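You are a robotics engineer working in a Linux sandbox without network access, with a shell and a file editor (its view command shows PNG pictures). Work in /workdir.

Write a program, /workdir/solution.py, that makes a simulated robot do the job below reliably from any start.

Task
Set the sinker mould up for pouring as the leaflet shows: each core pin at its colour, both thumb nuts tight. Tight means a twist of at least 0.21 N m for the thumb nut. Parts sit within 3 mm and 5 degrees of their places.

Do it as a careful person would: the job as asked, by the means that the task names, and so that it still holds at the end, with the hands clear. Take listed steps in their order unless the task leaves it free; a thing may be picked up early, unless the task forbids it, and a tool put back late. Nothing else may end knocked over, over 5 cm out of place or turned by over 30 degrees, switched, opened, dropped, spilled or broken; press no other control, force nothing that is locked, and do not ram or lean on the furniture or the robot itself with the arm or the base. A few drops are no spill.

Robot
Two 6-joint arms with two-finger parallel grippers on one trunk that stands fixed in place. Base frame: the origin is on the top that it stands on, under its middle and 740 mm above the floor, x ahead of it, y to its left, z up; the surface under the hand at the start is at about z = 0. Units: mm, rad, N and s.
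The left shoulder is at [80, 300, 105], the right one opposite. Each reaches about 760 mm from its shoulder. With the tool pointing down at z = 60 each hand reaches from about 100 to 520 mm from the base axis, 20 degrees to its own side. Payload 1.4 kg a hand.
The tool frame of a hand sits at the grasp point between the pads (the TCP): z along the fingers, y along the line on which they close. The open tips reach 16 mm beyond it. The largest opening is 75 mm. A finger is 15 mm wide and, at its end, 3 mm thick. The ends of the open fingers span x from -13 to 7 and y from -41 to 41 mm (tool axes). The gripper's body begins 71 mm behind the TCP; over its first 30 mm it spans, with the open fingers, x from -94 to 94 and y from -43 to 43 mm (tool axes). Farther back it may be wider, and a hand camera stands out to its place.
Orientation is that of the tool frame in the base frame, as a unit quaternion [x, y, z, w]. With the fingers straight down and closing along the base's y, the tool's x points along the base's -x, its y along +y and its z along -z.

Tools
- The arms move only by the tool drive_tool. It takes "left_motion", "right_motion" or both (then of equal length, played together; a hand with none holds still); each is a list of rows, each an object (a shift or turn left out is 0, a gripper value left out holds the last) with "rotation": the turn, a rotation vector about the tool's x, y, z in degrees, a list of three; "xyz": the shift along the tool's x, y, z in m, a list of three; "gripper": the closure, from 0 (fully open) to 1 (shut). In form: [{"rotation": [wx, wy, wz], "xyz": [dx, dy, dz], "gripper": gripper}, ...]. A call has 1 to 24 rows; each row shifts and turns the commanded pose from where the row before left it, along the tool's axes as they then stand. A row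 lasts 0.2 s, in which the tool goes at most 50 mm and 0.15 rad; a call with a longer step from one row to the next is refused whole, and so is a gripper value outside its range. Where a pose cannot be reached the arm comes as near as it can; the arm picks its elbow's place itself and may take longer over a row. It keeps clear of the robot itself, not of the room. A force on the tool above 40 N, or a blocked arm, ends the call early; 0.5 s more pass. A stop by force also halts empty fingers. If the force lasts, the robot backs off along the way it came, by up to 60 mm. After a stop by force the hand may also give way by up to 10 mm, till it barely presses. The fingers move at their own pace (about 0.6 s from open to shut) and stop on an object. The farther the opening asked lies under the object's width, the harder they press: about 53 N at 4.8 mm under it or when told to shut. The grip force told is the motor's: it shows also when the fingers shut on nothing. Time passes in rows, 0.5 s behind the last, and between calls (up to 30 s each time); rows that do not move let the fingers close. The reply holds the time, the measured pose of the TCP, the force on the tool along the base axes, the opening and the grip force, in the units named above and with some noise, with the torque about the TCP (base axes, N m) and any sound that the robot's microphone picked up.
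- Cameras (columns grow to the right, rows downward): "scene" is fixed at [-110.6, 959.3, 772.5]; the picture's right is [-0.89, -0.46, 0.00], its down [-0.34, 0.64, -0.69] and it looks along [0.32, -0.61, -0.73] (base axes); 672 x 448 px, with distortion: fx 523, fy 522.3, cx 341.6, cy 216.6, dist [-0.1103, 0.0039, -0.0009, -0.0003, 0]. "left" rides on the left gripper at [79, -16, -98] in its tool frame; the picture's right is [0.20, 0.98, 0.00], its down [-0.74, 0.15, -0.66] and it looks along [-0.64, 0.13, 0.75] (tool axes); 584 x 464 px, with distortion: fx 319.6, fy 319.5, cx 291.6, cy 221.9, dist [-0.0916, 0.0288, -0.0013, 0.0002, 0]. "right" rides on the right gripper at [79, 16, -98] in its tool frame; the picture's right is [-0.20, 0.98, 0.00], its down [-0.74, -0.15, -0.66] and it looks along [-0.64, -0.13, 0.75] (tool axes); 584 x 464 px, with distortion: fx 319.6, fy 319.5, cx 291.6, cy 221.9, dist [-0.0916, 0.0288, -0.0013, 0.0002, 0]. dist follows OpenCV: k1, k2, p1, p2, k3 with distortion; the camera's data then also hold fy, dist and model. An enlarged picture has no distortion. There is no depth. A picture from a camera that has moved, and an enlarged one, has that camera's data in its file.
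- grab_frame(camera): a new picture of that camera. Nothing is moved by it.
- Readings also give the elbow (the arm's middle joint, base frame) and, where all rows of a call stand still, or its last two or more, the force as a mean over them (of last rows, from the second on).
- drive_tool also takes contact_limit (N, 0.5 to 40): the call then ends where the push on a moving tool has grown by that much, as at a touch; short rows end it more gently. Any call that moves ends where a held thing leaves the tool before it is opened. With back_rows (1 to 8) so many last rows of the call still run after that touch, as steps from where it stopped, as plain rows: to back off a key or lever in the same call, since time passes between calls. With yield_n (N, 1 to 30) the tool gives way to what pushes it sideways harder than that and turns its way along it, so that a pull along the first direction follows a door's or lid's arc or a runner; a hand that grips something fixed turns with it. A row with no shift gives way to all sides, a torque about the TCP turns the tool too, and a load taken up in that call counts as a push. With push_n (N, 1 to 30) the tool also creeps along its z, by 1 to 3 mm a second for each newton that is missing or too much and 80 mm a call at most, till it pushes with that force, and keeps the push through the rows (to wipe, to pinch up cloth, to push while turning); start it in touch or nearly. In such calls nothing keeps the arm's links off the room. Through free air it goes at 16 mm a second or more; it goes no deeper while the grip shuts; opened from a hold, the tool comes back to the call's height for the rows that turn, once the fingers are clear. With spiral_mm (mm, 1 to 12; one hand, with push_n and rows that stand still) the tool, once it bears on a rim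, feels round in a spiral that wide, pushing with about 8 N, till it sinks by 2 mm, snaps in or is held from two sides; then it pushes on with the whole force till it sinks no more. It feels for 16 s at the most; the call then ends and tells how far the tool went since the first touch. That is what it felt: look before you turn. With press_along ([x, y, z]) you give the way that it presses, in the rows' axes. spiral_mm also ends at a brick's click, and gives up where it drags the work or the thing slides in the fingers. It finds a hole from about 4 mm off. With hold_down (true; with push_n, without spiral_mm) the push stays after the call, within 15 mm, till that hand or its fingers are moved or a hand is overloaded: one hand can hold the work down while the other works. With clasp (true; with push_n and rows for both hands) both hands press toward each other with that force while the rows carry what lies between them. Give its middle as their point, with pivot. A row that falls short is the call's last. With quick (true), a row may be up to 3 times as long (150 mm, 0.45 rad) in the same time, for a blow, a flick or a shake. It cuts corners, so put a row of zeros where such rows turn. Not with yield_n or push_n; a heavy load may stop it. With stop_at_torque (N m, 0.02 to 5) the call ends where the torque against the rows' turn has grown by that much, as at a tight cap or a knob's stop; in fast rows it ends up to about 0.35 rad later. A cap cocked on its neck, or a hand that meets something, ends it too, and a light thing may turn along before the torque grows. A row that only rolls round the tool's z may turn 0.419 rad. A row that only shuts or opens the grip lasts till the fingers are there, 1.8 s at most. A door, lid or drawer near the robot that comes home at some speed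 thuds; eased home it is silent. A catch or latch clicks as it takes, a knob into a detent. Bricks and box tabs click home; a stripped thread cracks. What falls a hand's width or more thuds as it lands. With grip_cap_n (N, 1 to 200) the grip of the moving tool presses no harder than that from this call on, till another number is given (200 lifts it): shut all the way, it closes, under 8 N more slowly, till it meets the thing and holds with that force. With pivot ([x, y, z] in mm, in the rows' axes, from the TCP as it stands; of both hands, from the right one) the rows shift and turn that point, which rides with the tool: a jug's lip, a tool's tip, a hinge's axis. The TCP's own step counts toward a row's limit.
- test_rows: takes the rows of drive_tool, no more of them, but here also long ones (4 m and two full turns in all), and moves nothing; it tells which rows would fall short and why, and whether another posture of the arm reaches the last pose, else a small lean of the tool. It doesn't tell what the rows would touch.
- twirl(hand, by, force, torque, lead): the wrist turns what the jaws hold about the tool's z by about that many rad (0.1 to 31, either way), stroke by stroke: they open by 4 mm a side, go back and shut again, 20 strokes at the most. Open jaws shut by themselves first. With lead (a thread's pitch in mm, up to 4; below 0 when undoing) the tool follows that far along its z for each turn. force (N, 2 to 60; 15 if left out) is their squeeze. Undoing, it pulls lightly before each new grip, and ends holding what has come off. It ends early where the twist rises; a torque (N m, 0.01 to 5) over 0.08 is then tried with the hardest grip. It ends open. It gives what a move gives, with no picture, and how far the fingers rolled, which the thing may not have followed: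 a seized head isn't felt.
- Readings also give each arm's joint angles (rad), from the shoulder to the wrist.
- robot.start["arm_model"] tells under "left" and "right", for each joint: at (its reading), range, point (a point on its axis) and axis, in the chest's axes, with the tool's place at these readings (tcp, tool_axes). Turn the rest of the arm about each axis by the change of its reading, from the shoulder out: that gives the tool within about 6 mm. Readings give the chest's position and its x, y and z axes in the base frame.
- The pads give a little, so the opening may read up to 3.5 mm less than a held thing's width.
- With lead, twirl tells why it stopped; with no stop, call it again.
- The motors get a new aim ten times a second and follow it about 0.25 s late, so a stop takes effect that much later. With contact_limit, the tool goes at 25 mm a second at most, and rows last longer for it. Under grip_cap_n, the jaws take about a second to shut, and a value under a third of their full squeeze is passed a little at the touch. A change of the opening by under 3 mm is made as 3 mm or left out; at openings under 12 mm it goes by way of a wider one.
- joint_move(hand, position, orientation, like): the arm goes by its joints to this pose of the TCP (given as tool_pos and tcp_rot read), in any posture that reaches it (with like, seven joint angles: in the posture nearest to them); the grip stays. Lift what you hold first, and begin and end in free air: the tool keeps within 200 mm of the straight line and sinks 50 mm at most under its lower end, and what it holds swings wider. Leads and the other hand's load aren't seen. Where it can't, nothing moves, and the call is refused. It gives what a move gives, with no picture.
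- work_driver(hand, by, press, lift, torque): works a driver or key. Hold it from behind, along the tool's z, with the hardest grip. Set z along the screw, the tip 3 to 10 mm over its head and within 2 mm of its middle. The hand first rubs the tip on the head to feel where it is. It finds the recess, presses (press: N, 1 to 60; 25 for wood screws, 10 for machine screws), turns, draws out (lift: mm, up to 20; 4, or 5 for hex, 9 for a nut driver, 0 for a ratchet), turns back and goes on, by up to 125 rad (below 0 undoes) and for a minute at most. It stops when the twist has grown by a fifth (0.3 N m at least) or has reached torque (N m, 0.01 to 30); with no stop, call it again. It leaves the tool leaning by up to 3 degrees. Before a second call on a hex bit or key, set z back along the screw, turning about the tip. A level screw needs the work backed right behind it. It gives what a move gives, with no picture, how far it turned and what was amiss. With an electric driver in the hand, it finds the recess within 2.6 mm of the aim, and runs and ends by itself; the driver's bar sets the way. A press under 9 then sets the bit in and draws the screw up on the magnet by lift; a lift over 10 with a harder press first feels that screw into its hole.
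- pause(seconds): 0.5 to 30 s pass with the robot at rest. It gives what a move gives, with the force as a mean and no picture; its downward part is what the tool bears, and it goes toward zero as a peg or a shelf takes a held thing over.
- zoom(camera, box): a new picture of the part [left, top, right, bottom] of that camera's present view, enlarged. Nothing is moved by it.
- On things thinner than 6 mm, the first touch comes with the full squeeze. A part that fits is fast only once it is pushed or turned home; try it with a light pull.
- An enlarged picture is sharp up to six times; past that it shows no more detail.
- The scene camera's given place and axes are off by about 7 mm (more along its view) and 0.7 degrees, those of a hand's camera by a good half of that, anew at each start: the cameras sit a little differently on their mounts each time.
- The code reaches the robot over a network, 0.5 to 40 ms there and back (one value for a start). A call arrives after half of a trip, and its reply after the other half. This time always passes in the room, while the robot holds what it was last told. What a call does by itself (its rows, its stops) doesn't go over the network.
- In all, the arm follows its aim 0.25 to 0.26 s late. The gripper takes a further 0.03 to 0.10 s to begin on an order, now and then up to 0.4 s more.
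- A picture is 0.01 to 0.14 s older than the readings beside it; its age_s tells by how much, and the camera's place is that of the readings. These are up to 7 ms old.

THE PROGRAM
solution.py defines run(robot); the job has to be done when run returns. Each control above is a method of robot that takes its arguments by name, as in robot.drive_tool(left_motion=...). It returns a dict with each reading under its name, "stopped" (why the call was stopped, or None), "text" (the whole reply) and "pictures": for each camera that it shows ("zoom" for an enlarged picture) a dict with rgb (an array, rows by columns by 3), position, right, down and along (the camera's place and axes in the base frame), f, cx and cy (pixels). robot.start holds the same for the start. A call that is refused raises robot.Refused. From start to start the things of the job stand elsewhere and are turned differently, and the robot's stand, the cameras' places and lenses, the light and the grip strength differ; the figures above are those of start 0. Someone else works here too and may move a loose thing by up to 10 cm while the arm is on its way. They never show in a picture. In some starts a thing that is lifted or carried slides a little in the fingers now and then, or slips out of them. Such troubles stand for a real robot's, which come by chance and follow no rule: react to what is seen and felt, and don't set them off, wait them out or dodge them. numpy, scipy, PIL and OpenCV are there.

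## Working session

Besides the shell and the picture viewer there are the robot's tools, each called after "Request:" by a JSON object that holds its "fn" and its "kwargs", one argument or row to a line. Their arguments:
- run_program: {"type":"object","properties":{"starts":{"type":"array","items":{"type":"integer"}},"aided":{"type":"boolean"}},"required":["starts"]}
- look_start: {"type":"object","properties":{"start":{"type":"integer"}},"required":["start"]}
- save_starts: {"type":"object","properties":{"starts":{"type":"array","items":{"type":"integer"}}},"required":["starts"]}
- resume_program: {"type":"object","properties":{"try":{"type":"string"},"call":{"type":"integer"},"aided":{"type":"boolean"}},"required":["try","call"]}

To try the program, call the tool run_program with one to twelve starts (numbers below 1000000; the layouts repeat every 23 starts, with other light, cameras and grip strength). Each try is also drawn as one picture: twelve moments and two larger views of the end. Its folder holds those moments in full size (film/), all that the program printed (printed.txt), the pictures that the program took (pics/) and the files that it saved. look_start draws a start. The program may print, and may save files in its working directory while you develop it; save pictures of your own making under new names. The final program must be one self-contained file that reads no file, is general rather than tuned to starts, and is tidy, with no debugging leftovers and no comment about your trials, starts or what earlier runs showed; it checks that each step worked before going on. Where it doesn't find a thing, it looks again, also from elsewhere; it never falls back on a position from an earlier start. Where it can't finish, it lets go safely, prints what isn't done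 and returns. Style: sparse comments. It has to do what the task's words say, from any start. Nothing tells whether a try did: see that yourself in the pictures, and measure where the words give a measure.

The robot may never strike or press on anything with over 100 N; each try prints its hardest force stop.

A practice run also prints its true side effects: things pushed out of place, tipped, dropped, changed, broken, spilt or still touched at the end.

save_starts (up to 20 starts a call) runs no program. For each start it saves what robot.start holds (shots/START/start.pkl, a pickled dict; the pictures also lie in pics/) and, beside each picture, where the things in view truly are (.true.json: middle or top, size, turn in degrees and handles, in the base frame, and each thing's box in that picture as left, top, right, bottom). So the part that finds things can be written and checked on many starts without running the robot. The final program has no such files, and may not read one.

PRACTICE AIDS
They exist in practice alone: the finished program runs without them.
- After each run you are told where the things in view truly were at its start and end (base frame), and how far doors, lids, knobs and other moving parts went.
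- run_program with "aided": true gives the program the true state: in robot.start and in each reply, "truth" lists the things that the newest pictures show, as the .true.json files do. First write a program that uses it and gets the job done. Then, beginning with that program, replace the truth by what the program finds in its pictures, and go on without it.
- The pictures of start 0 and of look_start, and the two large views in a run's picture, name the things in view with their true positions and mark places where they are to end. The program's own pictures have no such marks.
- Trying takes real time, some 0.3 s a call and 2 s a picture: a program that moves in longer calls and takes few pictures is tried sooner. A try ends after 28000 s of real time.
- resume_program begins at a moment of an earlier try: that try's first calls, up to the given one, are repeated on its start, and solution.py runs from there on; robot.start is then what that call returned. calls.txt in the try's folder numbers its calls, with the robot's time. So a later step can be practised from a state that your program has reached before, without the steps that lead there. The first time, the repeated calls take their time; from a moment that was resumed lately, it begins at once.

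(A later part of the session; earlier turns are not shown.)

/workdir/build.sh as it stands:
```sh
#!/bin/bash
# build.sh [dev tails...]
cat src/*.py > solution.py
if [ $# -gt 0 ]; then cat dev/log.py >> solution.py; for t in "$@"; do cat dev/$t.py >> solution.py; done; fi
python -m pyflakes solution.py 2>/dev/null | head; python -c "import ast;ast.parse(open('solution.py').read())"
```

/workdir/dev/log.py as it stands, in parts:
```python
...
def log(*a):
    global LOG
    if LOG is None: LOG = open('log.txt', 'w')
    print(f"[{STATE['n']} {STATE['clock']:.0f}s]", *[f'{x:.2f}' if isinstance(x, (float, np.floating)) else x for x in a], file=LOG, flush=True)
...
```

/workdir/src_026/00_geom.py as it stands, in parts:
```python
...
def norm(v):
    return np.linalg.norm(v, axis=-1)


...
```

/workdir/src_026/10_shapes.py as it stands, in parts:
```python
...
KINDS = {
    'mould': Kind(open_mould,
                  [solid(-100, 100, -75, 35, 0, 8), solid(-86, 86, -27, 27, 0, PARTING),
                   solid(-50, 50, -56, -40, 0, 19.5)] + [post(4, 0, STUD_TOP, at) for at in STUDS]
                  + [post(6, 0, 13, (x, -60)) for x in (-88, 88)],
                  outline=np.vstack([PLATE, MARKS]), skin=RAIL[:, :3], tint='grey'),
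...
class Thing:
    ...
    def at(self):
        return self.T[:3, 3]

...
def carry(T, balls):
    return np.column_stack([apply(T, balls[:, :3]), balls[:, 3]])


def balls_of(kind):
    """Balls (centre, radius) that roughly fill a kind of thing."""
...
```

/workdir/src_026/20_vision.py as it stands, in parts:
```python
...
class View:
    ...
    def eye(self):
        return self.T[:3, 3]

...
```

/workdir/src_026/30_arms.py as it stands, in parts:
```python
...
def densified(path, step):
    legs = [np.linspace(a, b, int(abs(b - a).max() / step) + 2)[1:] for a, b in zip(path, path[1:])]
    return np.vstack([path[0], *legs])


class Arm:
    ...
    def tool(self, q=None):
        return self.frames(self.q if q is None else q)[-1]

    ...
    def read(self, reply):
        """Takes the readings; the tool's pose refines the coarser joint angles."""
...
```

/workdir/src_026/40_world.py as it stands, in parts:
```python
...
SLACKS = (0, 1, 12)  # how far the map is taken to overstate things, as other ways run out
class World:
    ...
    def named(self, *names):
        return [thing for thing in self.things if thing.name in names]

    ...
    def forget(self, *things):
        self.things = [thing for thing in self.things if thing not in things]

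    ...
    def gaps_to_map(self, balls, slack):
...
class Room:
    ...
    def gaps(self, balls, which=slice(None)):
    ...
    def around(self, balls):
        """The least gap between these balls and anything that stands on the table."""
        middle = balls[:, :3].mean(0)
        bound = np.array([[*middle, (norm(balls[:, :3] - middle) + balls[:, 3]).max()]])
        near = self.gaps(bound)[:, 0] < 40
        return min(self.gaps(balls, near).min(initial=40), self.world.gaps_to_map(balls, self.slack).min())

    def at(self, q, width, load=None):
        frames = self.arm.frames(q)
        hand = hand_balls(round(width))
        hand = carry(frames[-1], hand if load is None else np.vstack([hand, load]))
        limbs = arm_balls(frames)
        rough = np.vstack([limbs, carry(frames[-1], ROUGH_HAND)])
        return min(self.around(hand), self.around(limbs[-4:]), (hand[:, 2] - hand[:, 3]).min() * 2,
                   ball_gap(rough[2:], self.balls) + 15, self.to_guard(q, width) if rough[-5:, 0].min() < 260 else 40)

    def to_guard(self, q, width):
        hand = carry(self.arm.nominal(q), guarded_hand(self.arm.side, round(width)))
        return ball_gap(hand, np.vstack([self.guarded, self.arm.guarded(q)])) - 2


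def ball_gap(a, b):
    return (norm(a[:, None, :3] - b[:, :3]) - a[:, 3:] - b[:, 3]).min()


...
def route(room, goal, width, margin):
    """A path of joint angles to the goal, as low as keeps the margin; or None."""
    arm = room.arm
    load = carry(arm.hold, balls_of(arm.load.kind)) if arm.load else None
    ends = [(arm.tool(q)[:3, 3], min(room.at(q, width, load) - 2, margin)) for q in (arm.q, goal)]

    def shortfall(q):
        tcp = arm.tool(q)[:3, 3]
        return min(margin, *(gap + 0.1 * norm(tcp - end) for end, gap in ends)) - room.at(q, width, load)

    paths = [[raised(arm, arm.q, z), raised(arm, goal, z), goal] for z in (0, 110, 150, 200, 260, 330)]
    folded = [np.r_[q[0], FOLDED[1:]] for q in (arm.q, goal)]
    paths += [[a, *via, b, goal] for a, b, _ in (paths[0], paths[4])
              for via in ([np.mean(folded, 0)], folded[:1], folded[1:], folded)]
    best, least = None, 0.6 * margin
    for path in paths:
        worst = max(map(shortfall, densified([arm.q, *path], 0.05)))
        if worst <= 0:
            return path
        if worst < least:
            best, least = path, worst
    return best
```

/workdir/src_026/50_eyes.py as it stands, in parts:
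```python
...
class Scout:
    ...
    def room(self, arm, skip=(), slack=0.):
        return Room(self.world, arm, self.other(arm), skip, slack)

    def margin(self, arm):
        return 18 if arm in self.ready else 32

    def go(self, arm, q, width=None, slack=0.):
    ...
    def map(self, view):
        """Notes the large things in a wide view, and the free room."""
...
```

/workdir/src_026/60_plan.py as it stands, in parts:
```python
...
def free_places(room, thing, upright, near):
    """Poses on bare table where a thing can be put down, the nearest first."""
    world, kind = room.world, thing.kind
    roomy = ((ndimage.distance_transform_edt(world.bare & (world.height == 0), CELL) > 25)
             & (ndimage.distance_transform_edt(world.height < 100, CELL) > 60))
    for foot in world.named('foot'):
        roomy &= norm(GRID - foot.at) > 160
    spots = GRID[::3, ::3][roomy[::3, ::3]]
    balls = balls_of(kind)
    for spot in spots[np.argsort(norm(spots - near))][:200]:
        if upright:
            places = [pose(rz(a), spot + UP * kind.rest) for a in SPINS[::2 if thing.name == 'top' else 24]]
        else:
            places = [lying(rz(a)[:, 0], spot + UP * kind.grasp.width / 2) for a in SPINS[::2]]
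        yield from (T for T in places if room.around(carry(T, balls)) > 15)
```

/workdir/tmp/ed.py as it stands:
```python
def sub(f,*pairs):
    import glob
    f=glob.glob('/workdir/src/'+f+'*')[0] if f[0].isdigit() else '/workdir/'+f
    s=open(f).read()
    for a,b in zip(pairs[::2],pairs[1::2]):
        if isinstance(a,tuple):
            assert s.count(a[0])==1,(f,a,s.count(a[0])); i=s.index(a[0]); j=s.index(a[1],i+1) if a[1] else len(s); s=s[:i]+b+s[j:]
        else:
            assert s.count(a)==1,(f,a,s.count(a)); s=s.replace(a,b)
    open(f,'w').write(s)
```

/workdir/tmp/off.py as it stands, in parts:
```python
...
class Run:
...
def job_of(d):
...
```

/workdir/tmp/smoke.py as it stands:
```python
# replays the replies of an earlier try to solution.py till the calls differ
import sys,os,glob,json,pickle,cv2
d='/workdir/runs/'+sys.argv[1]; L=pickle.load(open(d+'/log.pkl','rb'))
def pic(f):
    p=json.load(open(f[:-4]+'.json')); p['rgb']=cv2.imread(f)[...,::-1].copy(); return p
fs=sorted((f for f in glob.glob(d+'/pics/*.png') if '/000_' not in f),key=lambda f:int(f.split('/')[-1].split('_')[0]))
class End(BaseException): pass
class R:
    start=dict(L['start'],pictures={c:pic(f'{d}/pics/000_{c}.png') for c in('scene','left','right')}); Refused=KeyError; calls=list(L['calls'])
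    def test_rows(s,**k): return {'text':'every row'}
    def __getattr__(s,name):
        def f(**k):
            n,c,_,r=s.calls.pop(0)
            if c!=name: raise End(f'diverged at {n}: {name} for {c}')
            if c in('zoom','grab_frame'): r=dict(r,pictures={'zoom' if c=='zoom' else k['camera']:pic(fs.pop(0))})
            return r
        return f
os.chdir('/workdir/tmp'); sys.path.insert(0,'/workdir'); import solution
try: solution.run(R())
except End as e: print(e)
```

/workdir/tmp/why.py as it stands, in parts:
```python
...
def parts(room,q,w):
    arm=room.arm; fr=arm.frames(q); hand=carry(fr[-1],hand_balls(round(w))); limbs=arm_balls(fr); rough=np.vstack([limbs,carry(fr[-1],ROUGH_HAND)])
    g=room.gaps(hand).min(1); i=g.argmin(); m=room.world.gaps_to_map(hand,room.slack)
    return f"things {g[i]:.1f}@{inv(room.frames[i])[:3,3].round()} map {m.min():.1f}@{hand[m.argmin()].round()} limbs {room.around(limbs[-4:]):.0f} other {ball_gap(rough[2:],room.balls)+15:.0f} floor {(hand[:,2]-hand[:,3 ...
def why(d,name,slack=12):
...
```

```bash
cd /workdir; sed -n '/^def balls_of/,/^def hand_b/p' src/10_shapes.py | head -16; cat > tmp/t.py <<'EOF'
exec(open('/workdir/tmp/why.py').read())
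d='/workdir/runs/027_start78'; j=job_of(d); r=Run(d); a=j.arms[0]
j.world.forget(*j.world.named('top','nut','spacer','red','yellow'))
for arm in j.arms: arm.read([c for c in r.L['calls'] if c[0]==254][0][3])
a.load=Thing('yellow',np.eye(4)); a.grasp=KINDS['yellow'].grasp; a.hold=a.grasp.hold
goal=np.array([0.57,0.02,2.03,1.11,1.59,0.56]); room=j.room(a)
load=carry(a.hold,balls_of(a.load.kind)); print(load.round(1).tolist())
p=route(room,goal,12,18); print(p and [a.tool(q)[:3,3] for q in p])
for q in densified([a.q,goal],0.05)[::-1][:12]: print(a.tool(q)[:3,3],round(room.at(q,12,load),1))
print(room.at(a.q,12,load))
EOF
python tmp/t.py
```

```text
def balls_of(kind):
    """Balls (centre, radius) that roughly fill a kind of thing."""
    balls = []
    for box in kind.solids:
        r = box[3:6].min()
        ticks = [np.linspace(r - half, half - r, 2 * int(np.ceil((half - r) / 12)) + 1) for half in box[3:6]]
        balls += [(*box[:3] + p, r) for p in product(*ticks) if not box[6] or norm(p[:2]) < box[6] - r + 0.1]
    return np.array(balls)


# A finger, from its tip back: z, the x of its slanted edge, thickness.
FINGER = np.array([(TIP, -4, 3), (-14, -30, 7), (-35, -50, 14), (-47, -70, 19), (-55, -95, 22),
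                   (-75, -95, 22)])


def finger_slice(z, side, width, n=2):
[[10.5, 0.0, 11.5, 6.5], [0.0, 0.0, 11.5, 6.5], [-10.5, 0.0, 11.5, 6.5], [-18.8, 0.0, 11.5, 1.8], [-28.2, 0.0, 11.5, 1.8], [-37.6, 0.0, 11.5, 1.8], [-47.0, 0.0, 11.5, 1.8], [-56.4, 0.0, 11.5, 1.8], [-65.8, 0.0, 11.5, 1.8], [-75.2, 0.0, 11.5, 1.8]]
[array([ 85.15, 460.  ,  62.46]), array([238.28, 154.83,  67.61]), array([238.28, 154.83,  67.61])]
[238.28 154.83  67.61] 24.1
[242.84 164.4   68.35] 24.5
[246.95 174.07  69.05] 25.2
[250.6  183.83  69.71] 20.0
[253.81 193.65  70.33] 14.5
[256.56 203.52  70.9 ] 6.7
[258.87 213.42  71.44] 1.2
[260.73 223.32  71.94] -5.9
[262.15 233.23  72.39] -3.6
[263.13 243.11  72.8 ] 3.0
[263.68 252.95  73.17] 8.5
[263.8  262.73  73.5 ] 16.6
-36.585165120001804
```

```bash
cd /workdir; grep -n "\.around(" src/*.py; cat > tmp/e.py <<'EOF'
from ed import sub
sub('40','''        """The least gap between these balls and anything that stands on the table."""''','''        """The least gaps from these balls to the known things and to the map."""''',
"        return min(self.gaps(balls, near).min(initial=40), self.world.gaps_to_map(balls, self.slack).min())","        return self.gaps(balls, near).min(initial=40), self.world.gaps_to_map(balls, self.slack).min()",
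"""    def at(self, q, width, load=None):
        frames""","""    def at(self, q, width):
        return self.clearances(q, width).min()

    def clearances(self, q, width, load=None):
        frames""",
("        return min(self.around(hand), self.around(limbs","    def to_guard"),
"""        return np.r_[self.around(hand), self.around(limbs[-4:]), (hand[:, 2] - hand[:, 3]).min() * 2,
                     ball_gap(rough[2:], self.balls) + 15, self.to_guard(q, width) if rough[-5:, 0].min() < 260 else 40]

""",
("    ends = [(arm.tool(q)[:3, 3], min(room.at","    paths = [[raised"),
"""    ends = [(arm.tool(q)[:3, 3], room.clearances(q, width, load) - 2) for q in (arm.q, goal)]

    def shortfall(q):
        tcp = arm.tool(q)[:3, 3]
        needed = np.min([np.minimum(gaps, max(gaps.min(), 0)) + 0.1 * norm(tcp - end) for end, gaps in ends], 0)
        return (np.minimum(needed, margin) - room.clearances(q, width, load)).max()

""")
sub('60',"if room.around(carry(T, balls)) > 15)","if min(room.around(carry(T, balls))) > 15)")
sub('tmp/why.py',"{room.around(limbs[-4:]):.0f}","{min(room.around(limbs[-4:])):.0f}")
EOF
cd tmp && python e.py; cd ..; sed -i 's/round(room.at(q,12,load),1)/room.clearances(q,12,load)/; s/print(room.at(a.q,12,load))/print(room.clearances(a.q,12,load))/; s/\[:12\]: print/[:1]: print/; s/; print(load.round(1).tolist())//' tmp/t.py; python tmp/t.py; grep -n "\.at(.*load" src/*.py
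```

```text
src/40_world.py:129:        return min(self.around(hand), self.around(limbs[-4:]), (hand[:, 2] - hand[:, 3]).min() * 2,
src/60_plan.py:173:        yield from (T for T in places if room.around(carry(T, balls)) > 15)
None
[238.28 154.83  67.61] [ 24.07 151.5   40.   144.3   98.94 185.98 112.8 ]
[ 40.   -16.    40.   -36.59  88.74 179.63  30.38]
```

```bash
cd /workdir; cat > tmp/e.py <<'EOF'
from ed import sub
sub('50',"""        path = route(self.room(arm, slack=slack), q, max(arm.width, width or 0), self.margin(arm))
""","""        for room in (self.room(arm, slack=more) for more in SLACKS if more >= slack):
            path = route(room, q, max(arm.width, width or 0), self.margin(arm))
            # Only an arm that stands where the map shows no room may take it less strictly.
            if path or room.at(arm.q, arm.width) > 0:
                break
""")
EOF
cd tmp && python e.py; cd ..; cat >> tmp/t.py <<'EOF'
a.drift=0
def fol(path,*x): print([a.tool(q)[:3,3] for q in path]); a.q=path[-1]
a.follow=fol; j.go(a,goal)
EOF
python tmp/t.py; grep -c "fell short" runs/02[1-57]_start*/log.txt | grep -v ":0"; cat > tmp/t2.py <<'EOF'
import pickle,glob,re,numpy as np
# highest side force at the end of any call, with what the log says then
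for d in sorted(glob.glob('/workdir/runs/027_start*')):
    L=pickle.load(open(d+'/log.pkl','rb')); lines=[(int(l[1:].split()[0]),l) for l in open(d+'/log.txt') if re.match(r'\[\d+ ',l)]
    out=[]
    for n,c,k,rep in L['calls']:
        for s in('left','right'):
            if s+'_motion' in k:
                F=np.array(rep[s+'_wrist_force'])
                if np.linalg.norm(F)>9: out.append((n,s[0],F.round().tolist(),next((l.split(']')[1].split()[0] for m,l in lines if m>=n),'')))
    print(d[-2:],len(out),out[:5])
EOF
python tmp/t2.py
```

```text
None
[238.28 154.83  67.61] [ 24.07 151.5   40.   144.3   98.94 185.98 112.8 ]
[ 40.   -16.    40.   -36.59  88.74 179.63  30.38]
[array([ 84.5 , 458.39, 109.95]), array([236.09, 155.55, 109.99]), array([238.28, 154.83,  67.61])]
runs/027_start78/log.txt:1
60 0 []
67 0 []
69 0 []
70 0 []
71 0 []
72 0 []
73 0 []
74 0 []
75 0 []
76 0 []
77 0 []
78 2 [(259, 'l', [2.0, 14.0, 1.0], 'TROUBLE'), (261, 'l', [3.0, 18.0, -1.0], 'TROUBLE')]
```

```bash
cd /workdir; ./build.sh none; python tmp/smoke.py 027_start74; tail -2 tmp/log.txt | cut -c1-150; cp -r src src_028
```

```text
The mould is set up.
[870 1269s] go left [156. 487. 285.] [-0.99 -0.45  1.6   1.4   1.59  0.01] err [-0.8 -0.8  0.6]
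[870 1269s] real 63.11 cpu 64.26
```

Request:
{"fn": "run_program", "kwargs": {
  "starts": [79,80,81,82,83,84,85,86,87,88,89,91]
}}

```text
start 79: the program ran to its end; ended at 1584 s after 1050 calls; force stops 0; side effects: none; picture: runs/028_start79/film.png
truly, at the start (base frame, mm): steel dowel middle [487.0, 189.0, 14.0], turned -22.0 degrees; steel dowel middle [225.0, 296.0, 14.0], turned 11.0 degrees; red core pin middle [179.0, 135.0, 8.0], turned -22.0 degrees; yellow core pin middle [336.0, 321.0, 6.0], turned 0.0 degrees; blue core pin middle [210.0, 241.0, 14.0], turned 107.0 degrees; mould top middle [436.0, -42.0, 8.0], turned -77.0 degrees; steel spacer middle [240.0, 61.0, 5.0], turned -144.0 degrees; steel spacer middle [330.0, -125.0, 5.0], turned -82.0 degrees; thumb nut middle [270.0, -139.0, 8.0], turned 100.0 degrees; thumb nut middle [419.0, -172.0, 8.0], turned 18.0 degrees; lime antenna middle [432.0, -290.0, 38.0], turned -90.0 degrees; balsa belly middle [352.0, -290.0, 34.0], turned -90.0 degrees; peg board middle [354.0, -290.0, 17.0], turned -90.0 degrees; float stem middle [272.0, -290.0, 86.0], turned -90.0 degrees; white collar middle [417.0, -375.0, 5.0], turned -90.0 degrees; pin board middle [307.0, 190.0, 10.0], turned -96.0 degrees
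truly, at the end (base frame, mm): steel dowel middle [345.0, -44.0, 27.0], turned 98.0 degrees; steel dowel middle [345.0, 64.0, 27.0], turned -5.0 degrees; red core pin middle [317.0, 43.0, 26.0], turned -90.0 degrees; yellow core pin middle [317.0, 10.0, 26.0], turned -90.0 degrees; blue core pin middle [317.0, -23.0, 26.0], turned -90.0 degrees; mould top middle [332.0, 10.0, 34.0], turned -90.0 degrees; steel spacer middle [326.0, 82.0, 47.0], turned -114.0 degrees; steel spacer middle [326.0, -62.0, 47.0], turned -73.0 degrees; thumb nut middle [326.0, 82.0, 59.0], turned -105.0 degrees; thumb nut middle [326.0, -62.0, 59.0], turned 37.0 degrees; pin board middle [307.0, 190.0, 10.0], turned -96.0 degrees; small steel ring middle [257.0, -520.0, 5.0], turned -90.0 degrees; peg board middle [354.0, -290.0, 17.0], turned -90.0 degrees; black band middle [327.0, -535.0, 5.0], turned -90.0 degrees; white collar middle [417.0, -375.0, 5.0], turned -90.0 degrees; lime antenna middle [432.0, -290.0, 38.0], turned -90.0 degrees
The mould is set up.

start 80: the program ran to its end; ended at 1288 s after 898 calls; force stops 0; side effects: none; picture: runs/028_start80/film.png
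truly, at the start (base frame, mm): steel dowel middle [174.0, 422.0, 14.0], turned 146.0 degrees; steel dowel middle [316.0, 390.0, 22.0], turned 45.0 degrees; red core pin middle [196.0, 499.0, 8.0], turned -74.0 degrees; yellow core pin middle [237.0, 658.0, 6.0], turned -95.0 degrees; blue core pin middle [89.0, 615.0, 6.0], turned -10.0 degrees; mould top middle [408.0, 373.0, 8.0], turned -93.0 degrees; steel spacer middle [401.0, 147.0, 5.0], turned 64.0 degrees; steel spacer middle [155.0, 222.0, 5.0], turned -27.0 degrees; thumb nut middle [412.0, 233.0, 8.0], turned 32.0 degrees; thumb nut middle [271.0, 169.0, 8.0], turned -31.0 degrees; red sight bead middle [417.0, -180.0, 10.0], turned -90.0 degrees; large brass ring middle [352.0, -175.0, 5.0], turned -90.0 degrees; sinker mould leaflet middle [567.0, 384.0, 133.0], turned -91.0 degrees; black band middle [277.0, -185.0, 5.0], turned -90.0 degrees; orange crown middle [377.0, -95.0, 15.0], turned -90.0 degrees; lime antenna middle [382.0, 60.0, 38.0], turned -90.0 degrees
truly, at the end (base frame, mm): steel dowel middle [295.0, 414.0, 27.0], turned 101.0 degrees; steel dowel middle [295.0, 306.0, 27.0], turned 90.0 degrees; red core pin middle [267.0, 393.0, 26.0], turned -90.0 degrees; yellow core pin middle [267.0, 360.0, 26.0], turned -90.0 degrees; blue core pin middle [267.0, 327.0, 26.0], turned -90.0 degrees; mould top middle [281.0, 360.0, 34.0], turned -90.0 degrees; steel spacer middle [277.0, 288.0, 47.0], turned 48.0 degrees; steel spacer middle [276.0, 432.0, 47.0], turned 36.0 degrees; thumb nut middle [276.0, 288.0, 59.0], turned 37.0 degrees; thumb nut middle [276.0, 432.0, 59.0], turned 4.0 degrees; red sight bead middle [417.0, -180.0, 10.0], turned -90.0 degrees; pin board middle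 [310.0, 563.0, 10.0], turned -93.0 degrees; orange crown middle [377.0, -95.0, 15.0], turned -90.0 degrees; white collar middle [367.0, -25.0, 5.0], turned -90.0 degrees; float stem middle [222.0, 60.0, 86.0], turned -90.0 degrees; balsa belly middle [302.0, 60.0, 34.0], turned -90.0 degrees
The mould is set up.

start 81: the program ran to its end; ended at 1251 s after 878 calls; force stops 0; side effects: none; picture: runs/028_start81/film.png
truly, at the start (base frame, mm): steel dowel middle [395.0, 472.0, 14.0], turned 171.0 degrees; steel dowel middle [211.0, 319.0, 22.0], turned -65.0 degrees; red core pin middle [160.0, 503.0, 10.0], turned -41.0 degrees; yellow core pin middle [140.0, 712.0, 6.0], turned 35.0 degrees; blue core pin middle [1.0, 520.0, 6.0], turned 11.0 degrees; mould top middle [331.0, 404.0, 8.0], turned -93.0 degrees; steel spacer middle [403.0, 541.0, 5.0], turned -83.0 degrees; steel spacer middle [246.0, 216.0, 5.0], turned 46.0 degrees; thumb nut middle [254.0, 283.0, 8.0], turned -22.0 degrees; thumb nut middle [343.0, 212.0, 8.0], turned -48.0 degrees; sinker mould leaflet middle [530.0, 426.0, 133.0], turned -91.0 degrees; red sight bead middle [367.0, -130.0, 10.0], turned -90.0 degrees; lime antenna middle [332.0, 110.0, 38.0], turned -90.0 degrees; large brass ring middle [302.0, -125.0, 5.0], turned -90.0 degrees; peg board middle [254.0, 110.0, 17.0], turned -90.0 degrees; black band middle [227.0, -135.0, 5.0], turned -90.0 degrees
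truly, at the end (base frame, mm): steel dowel middle [245.0, 464.0, 27.0], turned -160.0 degrees; steel dowel middle [245.0, 356.0, 27.0], turned 83.0 degrees; red core pin middle [216.0, 443.0, 26.0], turned -90.0 degrees; yellow core pin middle [216.0, 410.0, 26.0], turned -90.0 degrees; blue core pin middle [217.0, 377.0, 26.0], turned -90.0 degrees; mould top middle [231.0, 410.0, 34.0], turned -90.0 degrees; steel spacer middle [226.0, 482.0, 47.0], turned -98.0 degrees; steel spacer middle [227.0, 338.0, 47.0], turned 64.0 degrees; thumb nut middle [226.0, 338.0, 59.0], turned -5.0 degrees; thumb nut middle [226.0, 482.0, 59.0], turned 3.0 degrees; pin board middle [257.0, 597.0, 10.0], turned -90.0 degrees; large brass ring middle [302.0, -125.0, 5.0], turned -90.0 degrees; red sight bead middle [367.0, -130.0, 10.0], turned -90.0 degrees; small steel ring middle [157.0, -120.0, 5.0], turned -90.0 degrees; orange crown middle [327.0, -45.0, 15.0], turned -90.0 degrees; sinker mould leaflet middle [530.0, 426.0, 133.0], turned -91.0 degrees
The mould is set up.

start 82: the program ran to its end; ended at 1298 s after 884 calls; force stops 0; side effects: none; picture: runs/028_start82/film.png
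truly, at the start (base frame, mm): steel dowel middle [155.0, 465.0, 14.0], turned 145.0 degrees; steel dowel middle [260.0, 603.0, 22.0], turned 25.0 degrees; red core pin middle [231.0, 470.0, 7.0], turned 3.0 degrees; yellow core pin middle [126.0, 654.0, 6.0], turned 27.0 degrees; blue core pin middle [168.0, 565.0, 10.0], turned 101.0 degrees; mould top middle [392.0, 387.0, 8.0], turned 66.0 degrees; steel spacer middle [422.0, 208.0, 5.0], turned -33.0 degrees; thumb nut middle [346.0, 220.0, 8.0], turned -133.0 degrees; thumb nut middle [390.0, 159.0, 8.0], turned -91.0 degrees; red sight bead middle [417.0, -180.0, 10.0], turned -90.0 degrees; large brass ring middle [352.0, -175.0, 5.0], turned -90.0 degrees; sinker mould leaflet middle [568.0, 376.0, 133.0], turned -90.0 degrees; black band middle [277.0, -185.0, 5.0], turned -90.0 degrees; orange crown middle [377.0, -95.0, 15.0], turned -90.0 degrees; lime antenna middle [382.0, 60.0, 38.0], turned -90.0 degrees; small steel ring middle [207.0, -170.0, 5.0], turned -90.0 degrees
truly, at the end (base frame, mm): steel dowel middle [295.0, 306.0, 27.0], turned 102.0 degrees; steel dowel middle [295.0, 414.0, 27.0], turned -79.0 degrees; red core pin middle [267.0, 393.0, 26.0], turned -70.0 degrees; yellow core pin middle [267.0, 360.0, 26.0], turned -90.0 degrees; blue core pin middle [267.0, 327.0, 26.0], turned -90.0 degrees; mould top middle [282.0, 360.0, 34.0], turned -90.0 degrees; steel spacer middle [277.0, 288.0, 47.0], turned 42.0 degrees; steel spacer middle [276.0, 431.0, 47.0], turned 56.0 degrees; thumb nut middle [276.0, 288.0, 59.0], turned -128.0 degrees; thumb nut middle [276.0, 432.0, 59.0], turned -40.0 degrees; black band middle [277.0, -185.0, 5.0], turned -90.0 degrees; pin board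 middle [307.0, 547.0, 10.0], turned -90.0 degrees; small steel ring middle [207.0, -170.0, 5.0], turned -90.0 degrees; large brass ring middle [352.0, -175.0, 5.0], turned -90.0 degrees; red sight bead middle [417.0, -180.0, 10.0], turned -90.0 degrees; orange crown middle [377.0, -95.0, 15.0], turned -90.0 degrees
The mould is set up.

start 83: the program ran to its end; ended at 1556 s after 1099 calls; force stops 0; side effects: none; picture: runs/028_start83/film.png
truly, at the start (base frame, mm): steel dowel middle [473.0, 153.0, 14.0], turned 68.0 degrees; steel dowel middle [431.0, 309.0, 14.0], turned 77.0 degrees; red core pin middle [150.0, 62.0, 6.0], turned 130.0 degrees; yellow core pin middle [224.0, 264.0, 14.0], turned 54.0 degrees; blue core pin middle [221.0, 166.0, 10.0], turned -57.0 degrees; mould top middle [446.0, -60.0, 8.0], turned 70.0 degrees; steel spacer middle [399.0, 80.0, 5.0], turned -20.0 degrees; steel spacer middle [487.0, -195.0, 5.0], turned 71.0 degrees; thumb nut middle [357.0, -149.0, 8.0], turned -91.0 degrees; thumb nut middle [202.0, -43.0, 8.0], turned -154.0 degrees; lime antenna middle [432.0, -290.0, 38.0], turned -90.0 degrees; balsa belly middle [352.0, -290.0, 34.0], turned -90.0 degrees; peg board middle [354.0, -290.0, 17.0], turned -90.0 degrees; white collar middle [417.0, -375.0, 5.0], turned -90.0 degrees; float stem middle [272.0, -290.0, 86.0], turned -90.0 degrees; pin board middle [330.0, 193.0, 10.0], turned -90.0 degrees
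truly, at the end (base frame, mm): steel dowel middle [345.0, 64.0, 27.0], turned 143.0 degrees; steel dowel middle [345.0, -44.0, 27.0], turned 122.0 degrees; red core pin middle [317.0, 43.0, 26.0], turned -90.0 degrees; yellow core pin middle [316.0, 10.0, 26.0], turned -90.0 degrees; blue core pin middle [317.0, -23.0, 26.0], turned -90.0 degrees; mould top middle [331.0, 10.0, 34.0], turned -90.0 degrees; steel spacer middle [326.0, 81.0, 47.0], turned -33.0 degrees; steel spacer middle [326.0, -62.0, 47.0], turned 71.0 degrees; thumb nut middle [326.0, -62.0, 59.0], turned -87.0 degrees; thumb nut middle [326.0, 82.0, 59.0], turned -135.0 degrees; float stem middle [272.0, -290.0, 86.0], turned -90.0 degrees; balsa belly middle [352.0, -290.0, 34.0], turned -90.0 degrees; small steel ring middle [257.0, -520.0, 5.0], turned -90.0 degrees; peg board middle [354.0, -290.0, 17.0], turned -90.0 degrees; pin board middle [330.0, 193.0, 10.0], turned -90.0 degrees; black band middle [327.0, -535.0, 5.0], turned -90.0 degrees
The mould is set up.

start 84: the program ran to its end; ended at 1465 s after 1015 calls; force stops 0; side effects: none; picture: runs/028_start84/film.png
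truly, at the start (base frame, mm): steel dowel middle [458.0, 259.0, 14.0], turned -7.0 degrees; steel dowel middle [409.0, 469.0, 22.0], turned 34.0 degrees; red core pin middle [260.0, 403.0, 14.0], turned -90.0 degrees; yellow core pin middle [151.0, 550.0, 6.0], turned 112.0 degrees; blue core pin middle [108.0, 473.0, 6.0], turned 70.0 degrees; mould top middle [389.0, 270.0, 8.0], turned -82.0 degrees; steel spacer middle [167.0, 119.0, 5.0], turned -102.0 degrees; steel spacer middle [356.0, 72.0, 5.0], turned -7.0 degrees; thumb nut middle [218.0, 82.0, 8.0], turned -127.0 degrees; thumb nut middle [306.0, 107.0, 8.0], turned 121.0 degrees; red sight bead middle [417.0, -280.0, 10.0], turned -90.0 degrees; large brass ring middle [352.0, -275.0, 5.0], turned -90.0 degrees; orange crown middle [377.0, -195.0, 15.0], turned -90.0 degrees; sinker mould leaflet middle [581.0, 260.0, 133.0], turned -90.0 degrees; pin board middle [307.0, 447.0, 10.0], turned -90.0 degrees; white collar middle [367.0, -125.0, 5.0], turned -90.0 degrees
truly, at the end (base frame, mm): steel dowel middle [295.0, 314.0, 27.0], turned -142.0 degrees; steel dowel middle [295.0, 206.0, 27.0], turned 52.0 degrees; red core pin middle [267.0, 293.0, 26.0], turned -90.0 degrees; yellow core pin middle [267.0, 260.0, 26.0], turned -90.0 degrees; blue core pin middle [266.0, 227.0, 26.0], turned -90.0 degrees; mould top middle [282.0, 260.0, 34.0], turned -90.0 degrees; steel spacer middle [276.0, 188.0, 47.0], turned -67.0 degrees; steel spacer middle [276.0, 333.0, 47.0], turned 9.0 degrees; thumb nut middle [276.0, 332.0, 59.0], turned -78.0 degrees; thumb nut middle [276.0, 188.0, 59.0], turned 124.0 degrees; black band middle [277.0, -285.0, 5.0], turned -90.0 degrees; large brass ring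 middle [352.0, -275.0, 5.0], turned -90.0 degrees; orange crown middle [377.0, -195.0, 15.0], turned -90.0 degrees; pin board middle [307.0, 447.0, 10.0], turned -90.0 degrees; red sight bead middle [417.0, -280.0, 10.0], turned -90.0 degrees; white collar middle [367.0, -125.0, 5.0], turned -90.0 degrees
The mould is set up.

start 85: the program ran to its end; ended at 1337 s after 918 calls; force stops 0; side effects: none; picture: runs/028_start85/film.png
truly, at the start (base frame, mm): steel dowel middle [347.0, 475.0, 22.0], turned 168.0 degrees; steel dowel middle [124.0, 255.0, 14.0], turned 147.0 degrees; red core pin middle [260.0, 435.0, 14.0], turned -91.0 degrees; yellow core pin middle [245.0, 568.0, 7.0], turned 63.0 degrees; blue core pin middle [161.0, 438.0, 6.0], turned 156.0 degrees; mould top middle [406.0, 233.0, 8.0], turned -94.0 degrees; steel spacer middle [328.0, 326.0, 5.0], turned -138.0 degrees; steel spacer middle [176.0, 185.0, 5.0], turned -94.0 degrees; thumb nut middle [261.0, 91.0, 8.0], turned -156.0 degrees; thumb nut middle [426.0, 58.0, 8.0], turned -11.0 degrees; red sight bead middle [417.0, -280.0, 10.0], turned -90.0 degrees; large brass ring middle [352.0, -275.0, 5.0], turned -90.0 degrees; orange crown middle [377.0, -195.0, 15.0], turned -90.0 degrees; white collar middle [367.0, -125.0, 5.0], turned -90.0 degrees; pin board middle [308.0, 479.0, 10.0], turned -91.0 degrees; pike float leaflet middle [581.0, -165.0, 133.0], turned -90.0 degrees
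truly, at the end (base frame, mm): steel dowel middle [295.0, 206.0, 27.0], turned 105.0 degrees; steel dowel middle [295.0, 314.0, 27.0], turned 102.0 degrees; red core pin middle [267.0, 293.0, 26.0], turned -91.0 degrees; yellow core pin middle [267.0, 260.0, 26.0], turned -89.0 degrees; blue core pin middle [266.0, 227.0, 26.0], turned -90.0 degrees; mould top middle [282.0, 260.0, 34.0], turned -90.0 degrees; steel spacer middle [276.0, 332.0, 47.0], turned -142.0 degrees; steel spacer middle [276.0, 188.0, 47.0], turned -49.0 degrees; thumb nut middle [276.0, 188.0, 59.0], turned -152.0 degrees; thumb nut middle [276.0, 332.0, 59.0], turned 22.0 degrees; orange crown middle [377.0, -195.0, 15.0], turned -90.0 degrees; red sight bead middle [417.0, -280.0, 10.0], turned -90.0 degrees; pin board middle [308.0, 479.0, 10.0], turned -91.0 degrees; float stem middle [222.0, -40.0, 86.0], turned -90.0 degrees; white collar middle [367.0, -125.0, 5.0], turned -90.0 degrees; balsa belly middle [302.0, -40.0, 34.0], turned -90.0 degrees
The mould is set up.

start 86: the program ran to its end; ended at 6374 s after 4507 calls; force stops 0; side effects: none; picture: runs/028_start86/film.png
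truly, at the start (base frame, mm): steel dowel middle [343.0, 396.0, 22.0], turned 16.0 degrees; steel dowel middle [345.0, 164.0, 14.0], turned -91.0 degrees; red core pin middle [195.0, 354.0, 9.0], turned 170.0 degrees; blue core pin middle [260.0, 447.0, 15.0], turned -90.0 degrees; mould top middle [419.0, 192.0, 8.0], turned 100.0 degrees; steel spacer middle [269.0, 41.0, 5.0], turned -130.0 degrees; steel spacer middle [386.0, 346.0, 5.0], turned 132.0 degrees; thumb nut middle [164.0, 149.0, 8.0], turned -177.0 degrees; thumb nut middle [196.0, 87.0, 8.0], turned 21.0 degrees; red sight bead middle [417.0, -280.0, 10.0], turned -90.0 degrees; large brass ring middle [352.0, -275.0, 5.0], turned -90.0 degrees; orange crown middle [377.0, -195.0, 15.0], turned -90.0 degrees; sinker mould leaflet middle [581.0, 260.0, 133.0], turned -90.0 degrees; pin board middle [307.0, 447.0, 10.0], turned -90.0 degrees; white collar middle [367.0, -125.0, 5.0], turned -90.0 degrees; pike float leaflet middle [581.0, -165.0, 133.0], turned -90.0 degrees
truly, at the end (base frame, mm): steel dowel middle [295.0, 206.0, 27.0], turned 14.0 degrees; red core pin middle [266.0, 293.0, 26.0], turned -90.0 degrees; yellow core pin middle [267.0, 260.0, 26.0], turned -90.0 degrees; blue core pin middle [266.0, 227.0, 26.0], turned -90.0 degrees; mould top middle [281.0, 260.0, 34.0], turned -90.0 degrees; steel spacer middle [276.0, 333.0, 47.0], turned -115.0 degrees; steel spacer middle [275.0, 188.0, 47.0], turned -121.0 degrees; thumb nut middle [276.0, 188.0, 60.0], turned 120.0 degrees; thumb nut middle [276.0, 332.0, 59.0], turned 23.0 degrees; black band middle [277.0, -285.0, 5.0], turned -90.0 degrees; large brass ring middle [352.0, -275.0, 5.0], turned -90.0 degrees;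 pin board middle [307.0, 447.0, 10.0], turned -90.0 degrees; orange crown middle [377.0, -195.0, 15.0], turned -90.0 degrees; red sight bead middle [417.0, -280.0, 10.0], turned -90.0 degrees; white collar middle [367.0, -125.0, 5.0], turned -90.0 degrees; float stem middle [222.0, -40.0, 86.0], turned -90.0 degrees
Not done: thumb nuts (a nut does not go home).

start 87: the program ran to its end; ended at 1268 s after 846 calls; force stops 0; side effects: none; picture: runs/028_start87/film.png
truly, at the start (base frame, mm): steel dowel middle [368.0, 221.0, 14.0], turned 116.0 degrees; steel dowel middle [153.0, 262.0, 14.0], turned 136.0 degrees; red core pin middle [134.0, 500.0, 6.0], turned 53.0 degrees; yellow core pin middle [227.0, 672.0, 6.0], turned -131.0 degrees; blue core pin middle [228.0, 597.0, 14.0], turned -67.0 degrees; mould top middle [381.0, 387.0, 8.0], turned 94.0 degrees; steel spacer middle [442.0, 371.0, 5.0], turned -63.0 degrees; steel spacer middle [304.0, 220.0, 5.0], turned -173.0 degrees; thumb nut middle [227.0, 231.0, 8.0], turned -121.0 degrees; red sight bead middle [417.0, -180.0, 10.0], turned -90.0 degrees; large brass ring middle [352.0, -175.0, 5.0], turned -90.0 degrees; sinker mould leaflet middle [575.0, 394.0, 133.0], turned -88.0 degrees; black band middle [277.0, -185.0, 5.0], turned -90.0 degrees; orange crown middle [377.0, -95.0, 15.0], turned -90.0 degrees; small steel ring middle [207.0, -170.0, 5.0], turned -90.0 degrees; peg board middle [304.0, 60.0, 17.0], turned -90.0 degrees
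truly, at the end (base frame, mm): steel dowel middle [295.0, 306.0, 27.0], turned 161.0 degrees; steel dowel middle [295.0, 414.0, 27.0], turned 76.0 degrees; red core pin middle [267.0, 393.0, 26.0], turned -90.0 degrees; yellow core pin middle [266.0, 360.0, 26.0], turned -90.0 degrees; blue core pin middle [266.0, 327.0, 26.0], turned -90.0 degrees; mould top middle [281.0, 360.0, 34.0], turned -90.0 degrees; steel spacer middle [276.0, 432.0, 47.0], turned -63.0 degrees; steel spacer middle [276.0, 288.0, 47.0], turned -157.0 degrees; thumb nut middle [276.0, 288.0, 59.0], turned -102.0 degrees; thumb nut middle [276.0, 432.0, 59.0], turned 87.0 degrees; pin board middle [307.0, 547.0, 10.0], turned -90.0 degrees; red sight bead middle [417.0, -180.0, 10.0], turned -90.0 degrees; orange crown middle [377.0, -95.0, 15.0], turned -90.0 degrees; pike float leaflet middle [581.0, -65.0, 133.0], turned -90.0 degrees
The mould is set up.

start 88: the program ran to its end; ended at 1601 s after 1114 calls; force stops 0; side effects: none; picture: runs/028_start88/film.png
truly, at the start (base frame, mm): steel dowel middle [430.0, 335.0, 5.0], turned 82.0 degrees; steel dowel middle [392.0, 115.0, 14.0], turned 32.0 degrees; red core pin middle [77.0, 95.0, 6.0], turned 8.0 degrees; yellow core pin middle [278.0, 431.0, 7.0], turned 100.0 degrees; blue core pin middle [288.0, 262.0, 6.0], turned -85.0 degrees; mould top middle [324.0, 104.0, 8.0], turned -78.0 degrees; steel spacer middle [402.0, 26.0, 5.0], turned -28.0 degrees; steel spacer middle [365.0, -20.0, 5.0], turned 48.0 degrees; thumb nut middle [303.0, -48.0, 8.0], turned -72.0 degrees; thumb nut middle [278.0, -103.0, 8.0], turned -65.0 degrees; pike float leaflet middle [531.0, -315.0, 133.0], turned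 -90.0 degrees; orange crown middle [327.0, -345.0, 15.0], turned -90.0 degrees; white collar middle [317.0, -275.0, 5.0], turned -90.0 degrees; pin board middle [296.0, 332.0, 10.0], turned -96.0 degrees; red sight bead middle [367.0, -430.0, 10.0], turned -90.0 degrees; balsa belly middle [252.0, -190.0, 34.0], turned -90.0 degrees
truly, at the end (base frame, mm): steel dowel middle [245.0, 56.0, 27.0], turned -44.0 degrees; steel dowel middle [245.0, 164.0, 27.0], turned -87.0 degrees; red core pin middle [216.0, 143.0, 26.0], turned -89.0 degrees; yellow core pin middle [217.0, 110.0, 26.0], turned 90.0 degrees; blue core pin middle [217.0, 77.0, 26.0], turned -90.0 degrees; mould top middle [232.0, 110.0, 34.0], turned -90.0 degrees; steel spacer middle [226.0, 182.0, 47.0], turned 26.0 degrees; steel spacer middle [226.0, 37.0, 47.0], turned 67.0 degrees; thumb nut middle [226.0, 182.0, 59.0], turned -23.0 degrees; thumb nut middle [226.0, 38.0, 59.0], turned -86.0 degrees; balsa belly middle [252.0, -190.0, 34.0], turned -90.0 degrees; float stem middle [172.0, -190.0, 86.0], turned -90.0 degrees; lime antenna middle [332.0, -190.0, 38.0], turned -90.0 degrees; orange crown middle [327.0, -345.0, 15.0], turned -90.0 degrees; white collar middle [317.0, -275.0, 5.0], turned -90.0 degrees; pin board middle [296.0, 332.0, 10.0], turned -96.0 degrees
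The mould is set up.

start 89: the program ran to its end; ended at 635 s after 463 calls; force stops 0; side effects: none; picture: runs/028_start89/film.png
truly, at the start (base frame, mm): steel dowel middle [389.0, 638.0, 14.0], turned 125.0 degrees; steel dowel middle [201.0, 248.0, 14.0], turned -3.0 degrees; red core pin middle [210.0, 470.0, 14.0], turned 143.0 degrees; yellow core pin middle [243.0, 639.0, 7.0], turned 110.0 degrees; blue core pin middle [193.0, 547.0, 14.0], turned 92.0 degrees; mould top middle [405.0, 356.0, 8.0], turned 85.0 degrees; steel spacer middle [92.0, 465.0, 5.0], turned -75.0 degrees; steel spacer middle [85.0, 180.0, 5.0], turned -101.0 degrees; thumb nut middle [416.0, 215.0, 8.0], turned -125.0 degrees; thumb nut middle [307.0, 145.0, 8.0], turned -87.0 degrees; red sight bead middle [417.0, -180.0, 10.0], turned -90.0 degrees; large brass ring middle [352.0, -175.0, 5.0], turned -90.0 degrees; sinker mould leaflet middle [568.0, 408.0, 133.0], turned -92.0 degrees; black band middle [277.0, -185.0, 5.0], turned -90.0 degrees; orange crown middle [377.0, -95.0, 15.0], turned -90.0 degrees; small steel ring middle [207.0, -170.0, 5.0], turned -90.0 degrees
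truly, at the end (base frame, mm): red core pin middle [267.0, 393.0, 26.0], turned -90.0 degrees; yellow core pin middle [267.0, 360.0, 26.0], turned 90.0 degrees; blue core pin middle [267.0, 327.0, 26.0], turned -90.0 degrees; mould top middle [282.0, 360.0, 34.0], turned -90.0 degrees; steel spacer middle [276.0, 289.0, 47.0], turned -166.0 degrees; steel spacer middle [85.0, 180.0, 5.0], turned -101.0 degrees; thumb nut middle [416.0, 215.0, 8.0], turned -125.0 degrees; thumb nut middle [307.0, 145.0, 8.0], turned -87.0 degrees; large brass ring middle [352.0, -175.0, 5.0], turned -90.0 degrees; pin board middle [307.0, 541.0, 10.0], turned -93.0 degrees; red sight bead middle [417.0, -180.0, 10.0], turned -90.0 degrees; orange crown middle [377.0, -95.0, 15.0], turned -90.0 degrees; float stem middle [222.0, 60.0, 86.0], turned -90.0 degrees; balsa belly middle [302.0, 60.0, 34.0], turned -90.0 degrees; pike float leaflet middle [581.0, -65.0, 133.0], turned -90.0 degrees; sinker mould leaflet middle [568.0, 408.0, 133.0], turned -92.0 degrees
Not done: spacers, thumb nuts (there is no way to take the spacer).

start 91: the program ran to its end; ended at 1451 s after 1007 calls; force stops 0; side effects: none; picture: runs/028_start91/film.png
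truly, at the start (base frame, mm): steel dowel middle [295.0, 115.0, 14.0], turned 34.0 degrees; steel dowel middle [130.0, 103.0, 14.0], turned -89.0 degrees; red core pin middle [245.0, 221.0, 6.0], turned -97.0 degrees; yellow core pin middle [144.0, 377.0, 6.0], turned 30.0 degrees; blue core pin middle [259.0, 316.0, 15.0], turned -93.0 degrees; mould top middle [354.0, 127.0, 8.0], turned -92.0 degrees; steel spacer middle [323.0, -102.0, 5.0], turned -29.0 degrees; steel spacer middle [269.0, -73.0, 5.0], turned 25.0 degrees; thumb nut middle [308.0, -23.0, 8.0], turned 106.0 degrees; thumb nut middle [185.0, -36.0, 8.0], turned 38.0 degrees; pike float leaflet middle [531.0, -315.0, 133.0], turned -90.0 degrees; orange crown middle [327.0, -345.0, 15.0], turned -90.0 degrees; pin board middle [306.0, 313.0, 10.0], turned -93.0 degrees; white collar middle [317.0, -275.0, 5.0], turned -90.0 degrees; lime antenna middle [332.0, -190.0, 38.0], turned -90.0 degrees; red sight bead middle [367.0, -430.0, 10.0], turned -90.0 degrees
truly, at the end (base frame, mm): steel dowel middle [245.0, 56.0, 27.0], turned 124.0 degrees; steel dowel middle [245.0, 164.0, 27.0], turned -13.0 degrees; red core pin middle [218.0, 143.0, 26.0], turned -90.0 degrees; yellow core pin middle [218.0, 110.0, 26.0], turned -90.0 degrees; blue core pin middle [218.0, 77.0, 26.0], turned -90.0 degrees; mould top middle [232.0, 110.0, 34.0], turned -90.0 degrees; steel spacer middle [226.0, 181.0, 47.0], turned 33.0 degrees; steel spacer middle [226.0, 37.0, 47.0], turned 56.0 degrees; thumb nut middle [226.0, 38.0, 59.0], turned 82.0 degrees; thumb nut middle [226.0, 182.0, 59.0], turned 72.0 degrees; balsa belly middle [252.0, -190.0, 34.0], turned -90.0 degrees; float stem middle [172.0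, -190.0, 86.0], turned -90.0 degrees; pin board middle [306.0, 313.0, 10.0], turned -93.0 degrees; lime antenna middle [332.0, -190.0, 38.0], turned -90.0 degrees; orange crown middle [327.0, -345.0, 15.0], turned -90.0 degrees; peg board middle [254.0, -190.0, 17.0], turned -90.0 degrees
The mould is set up.
```

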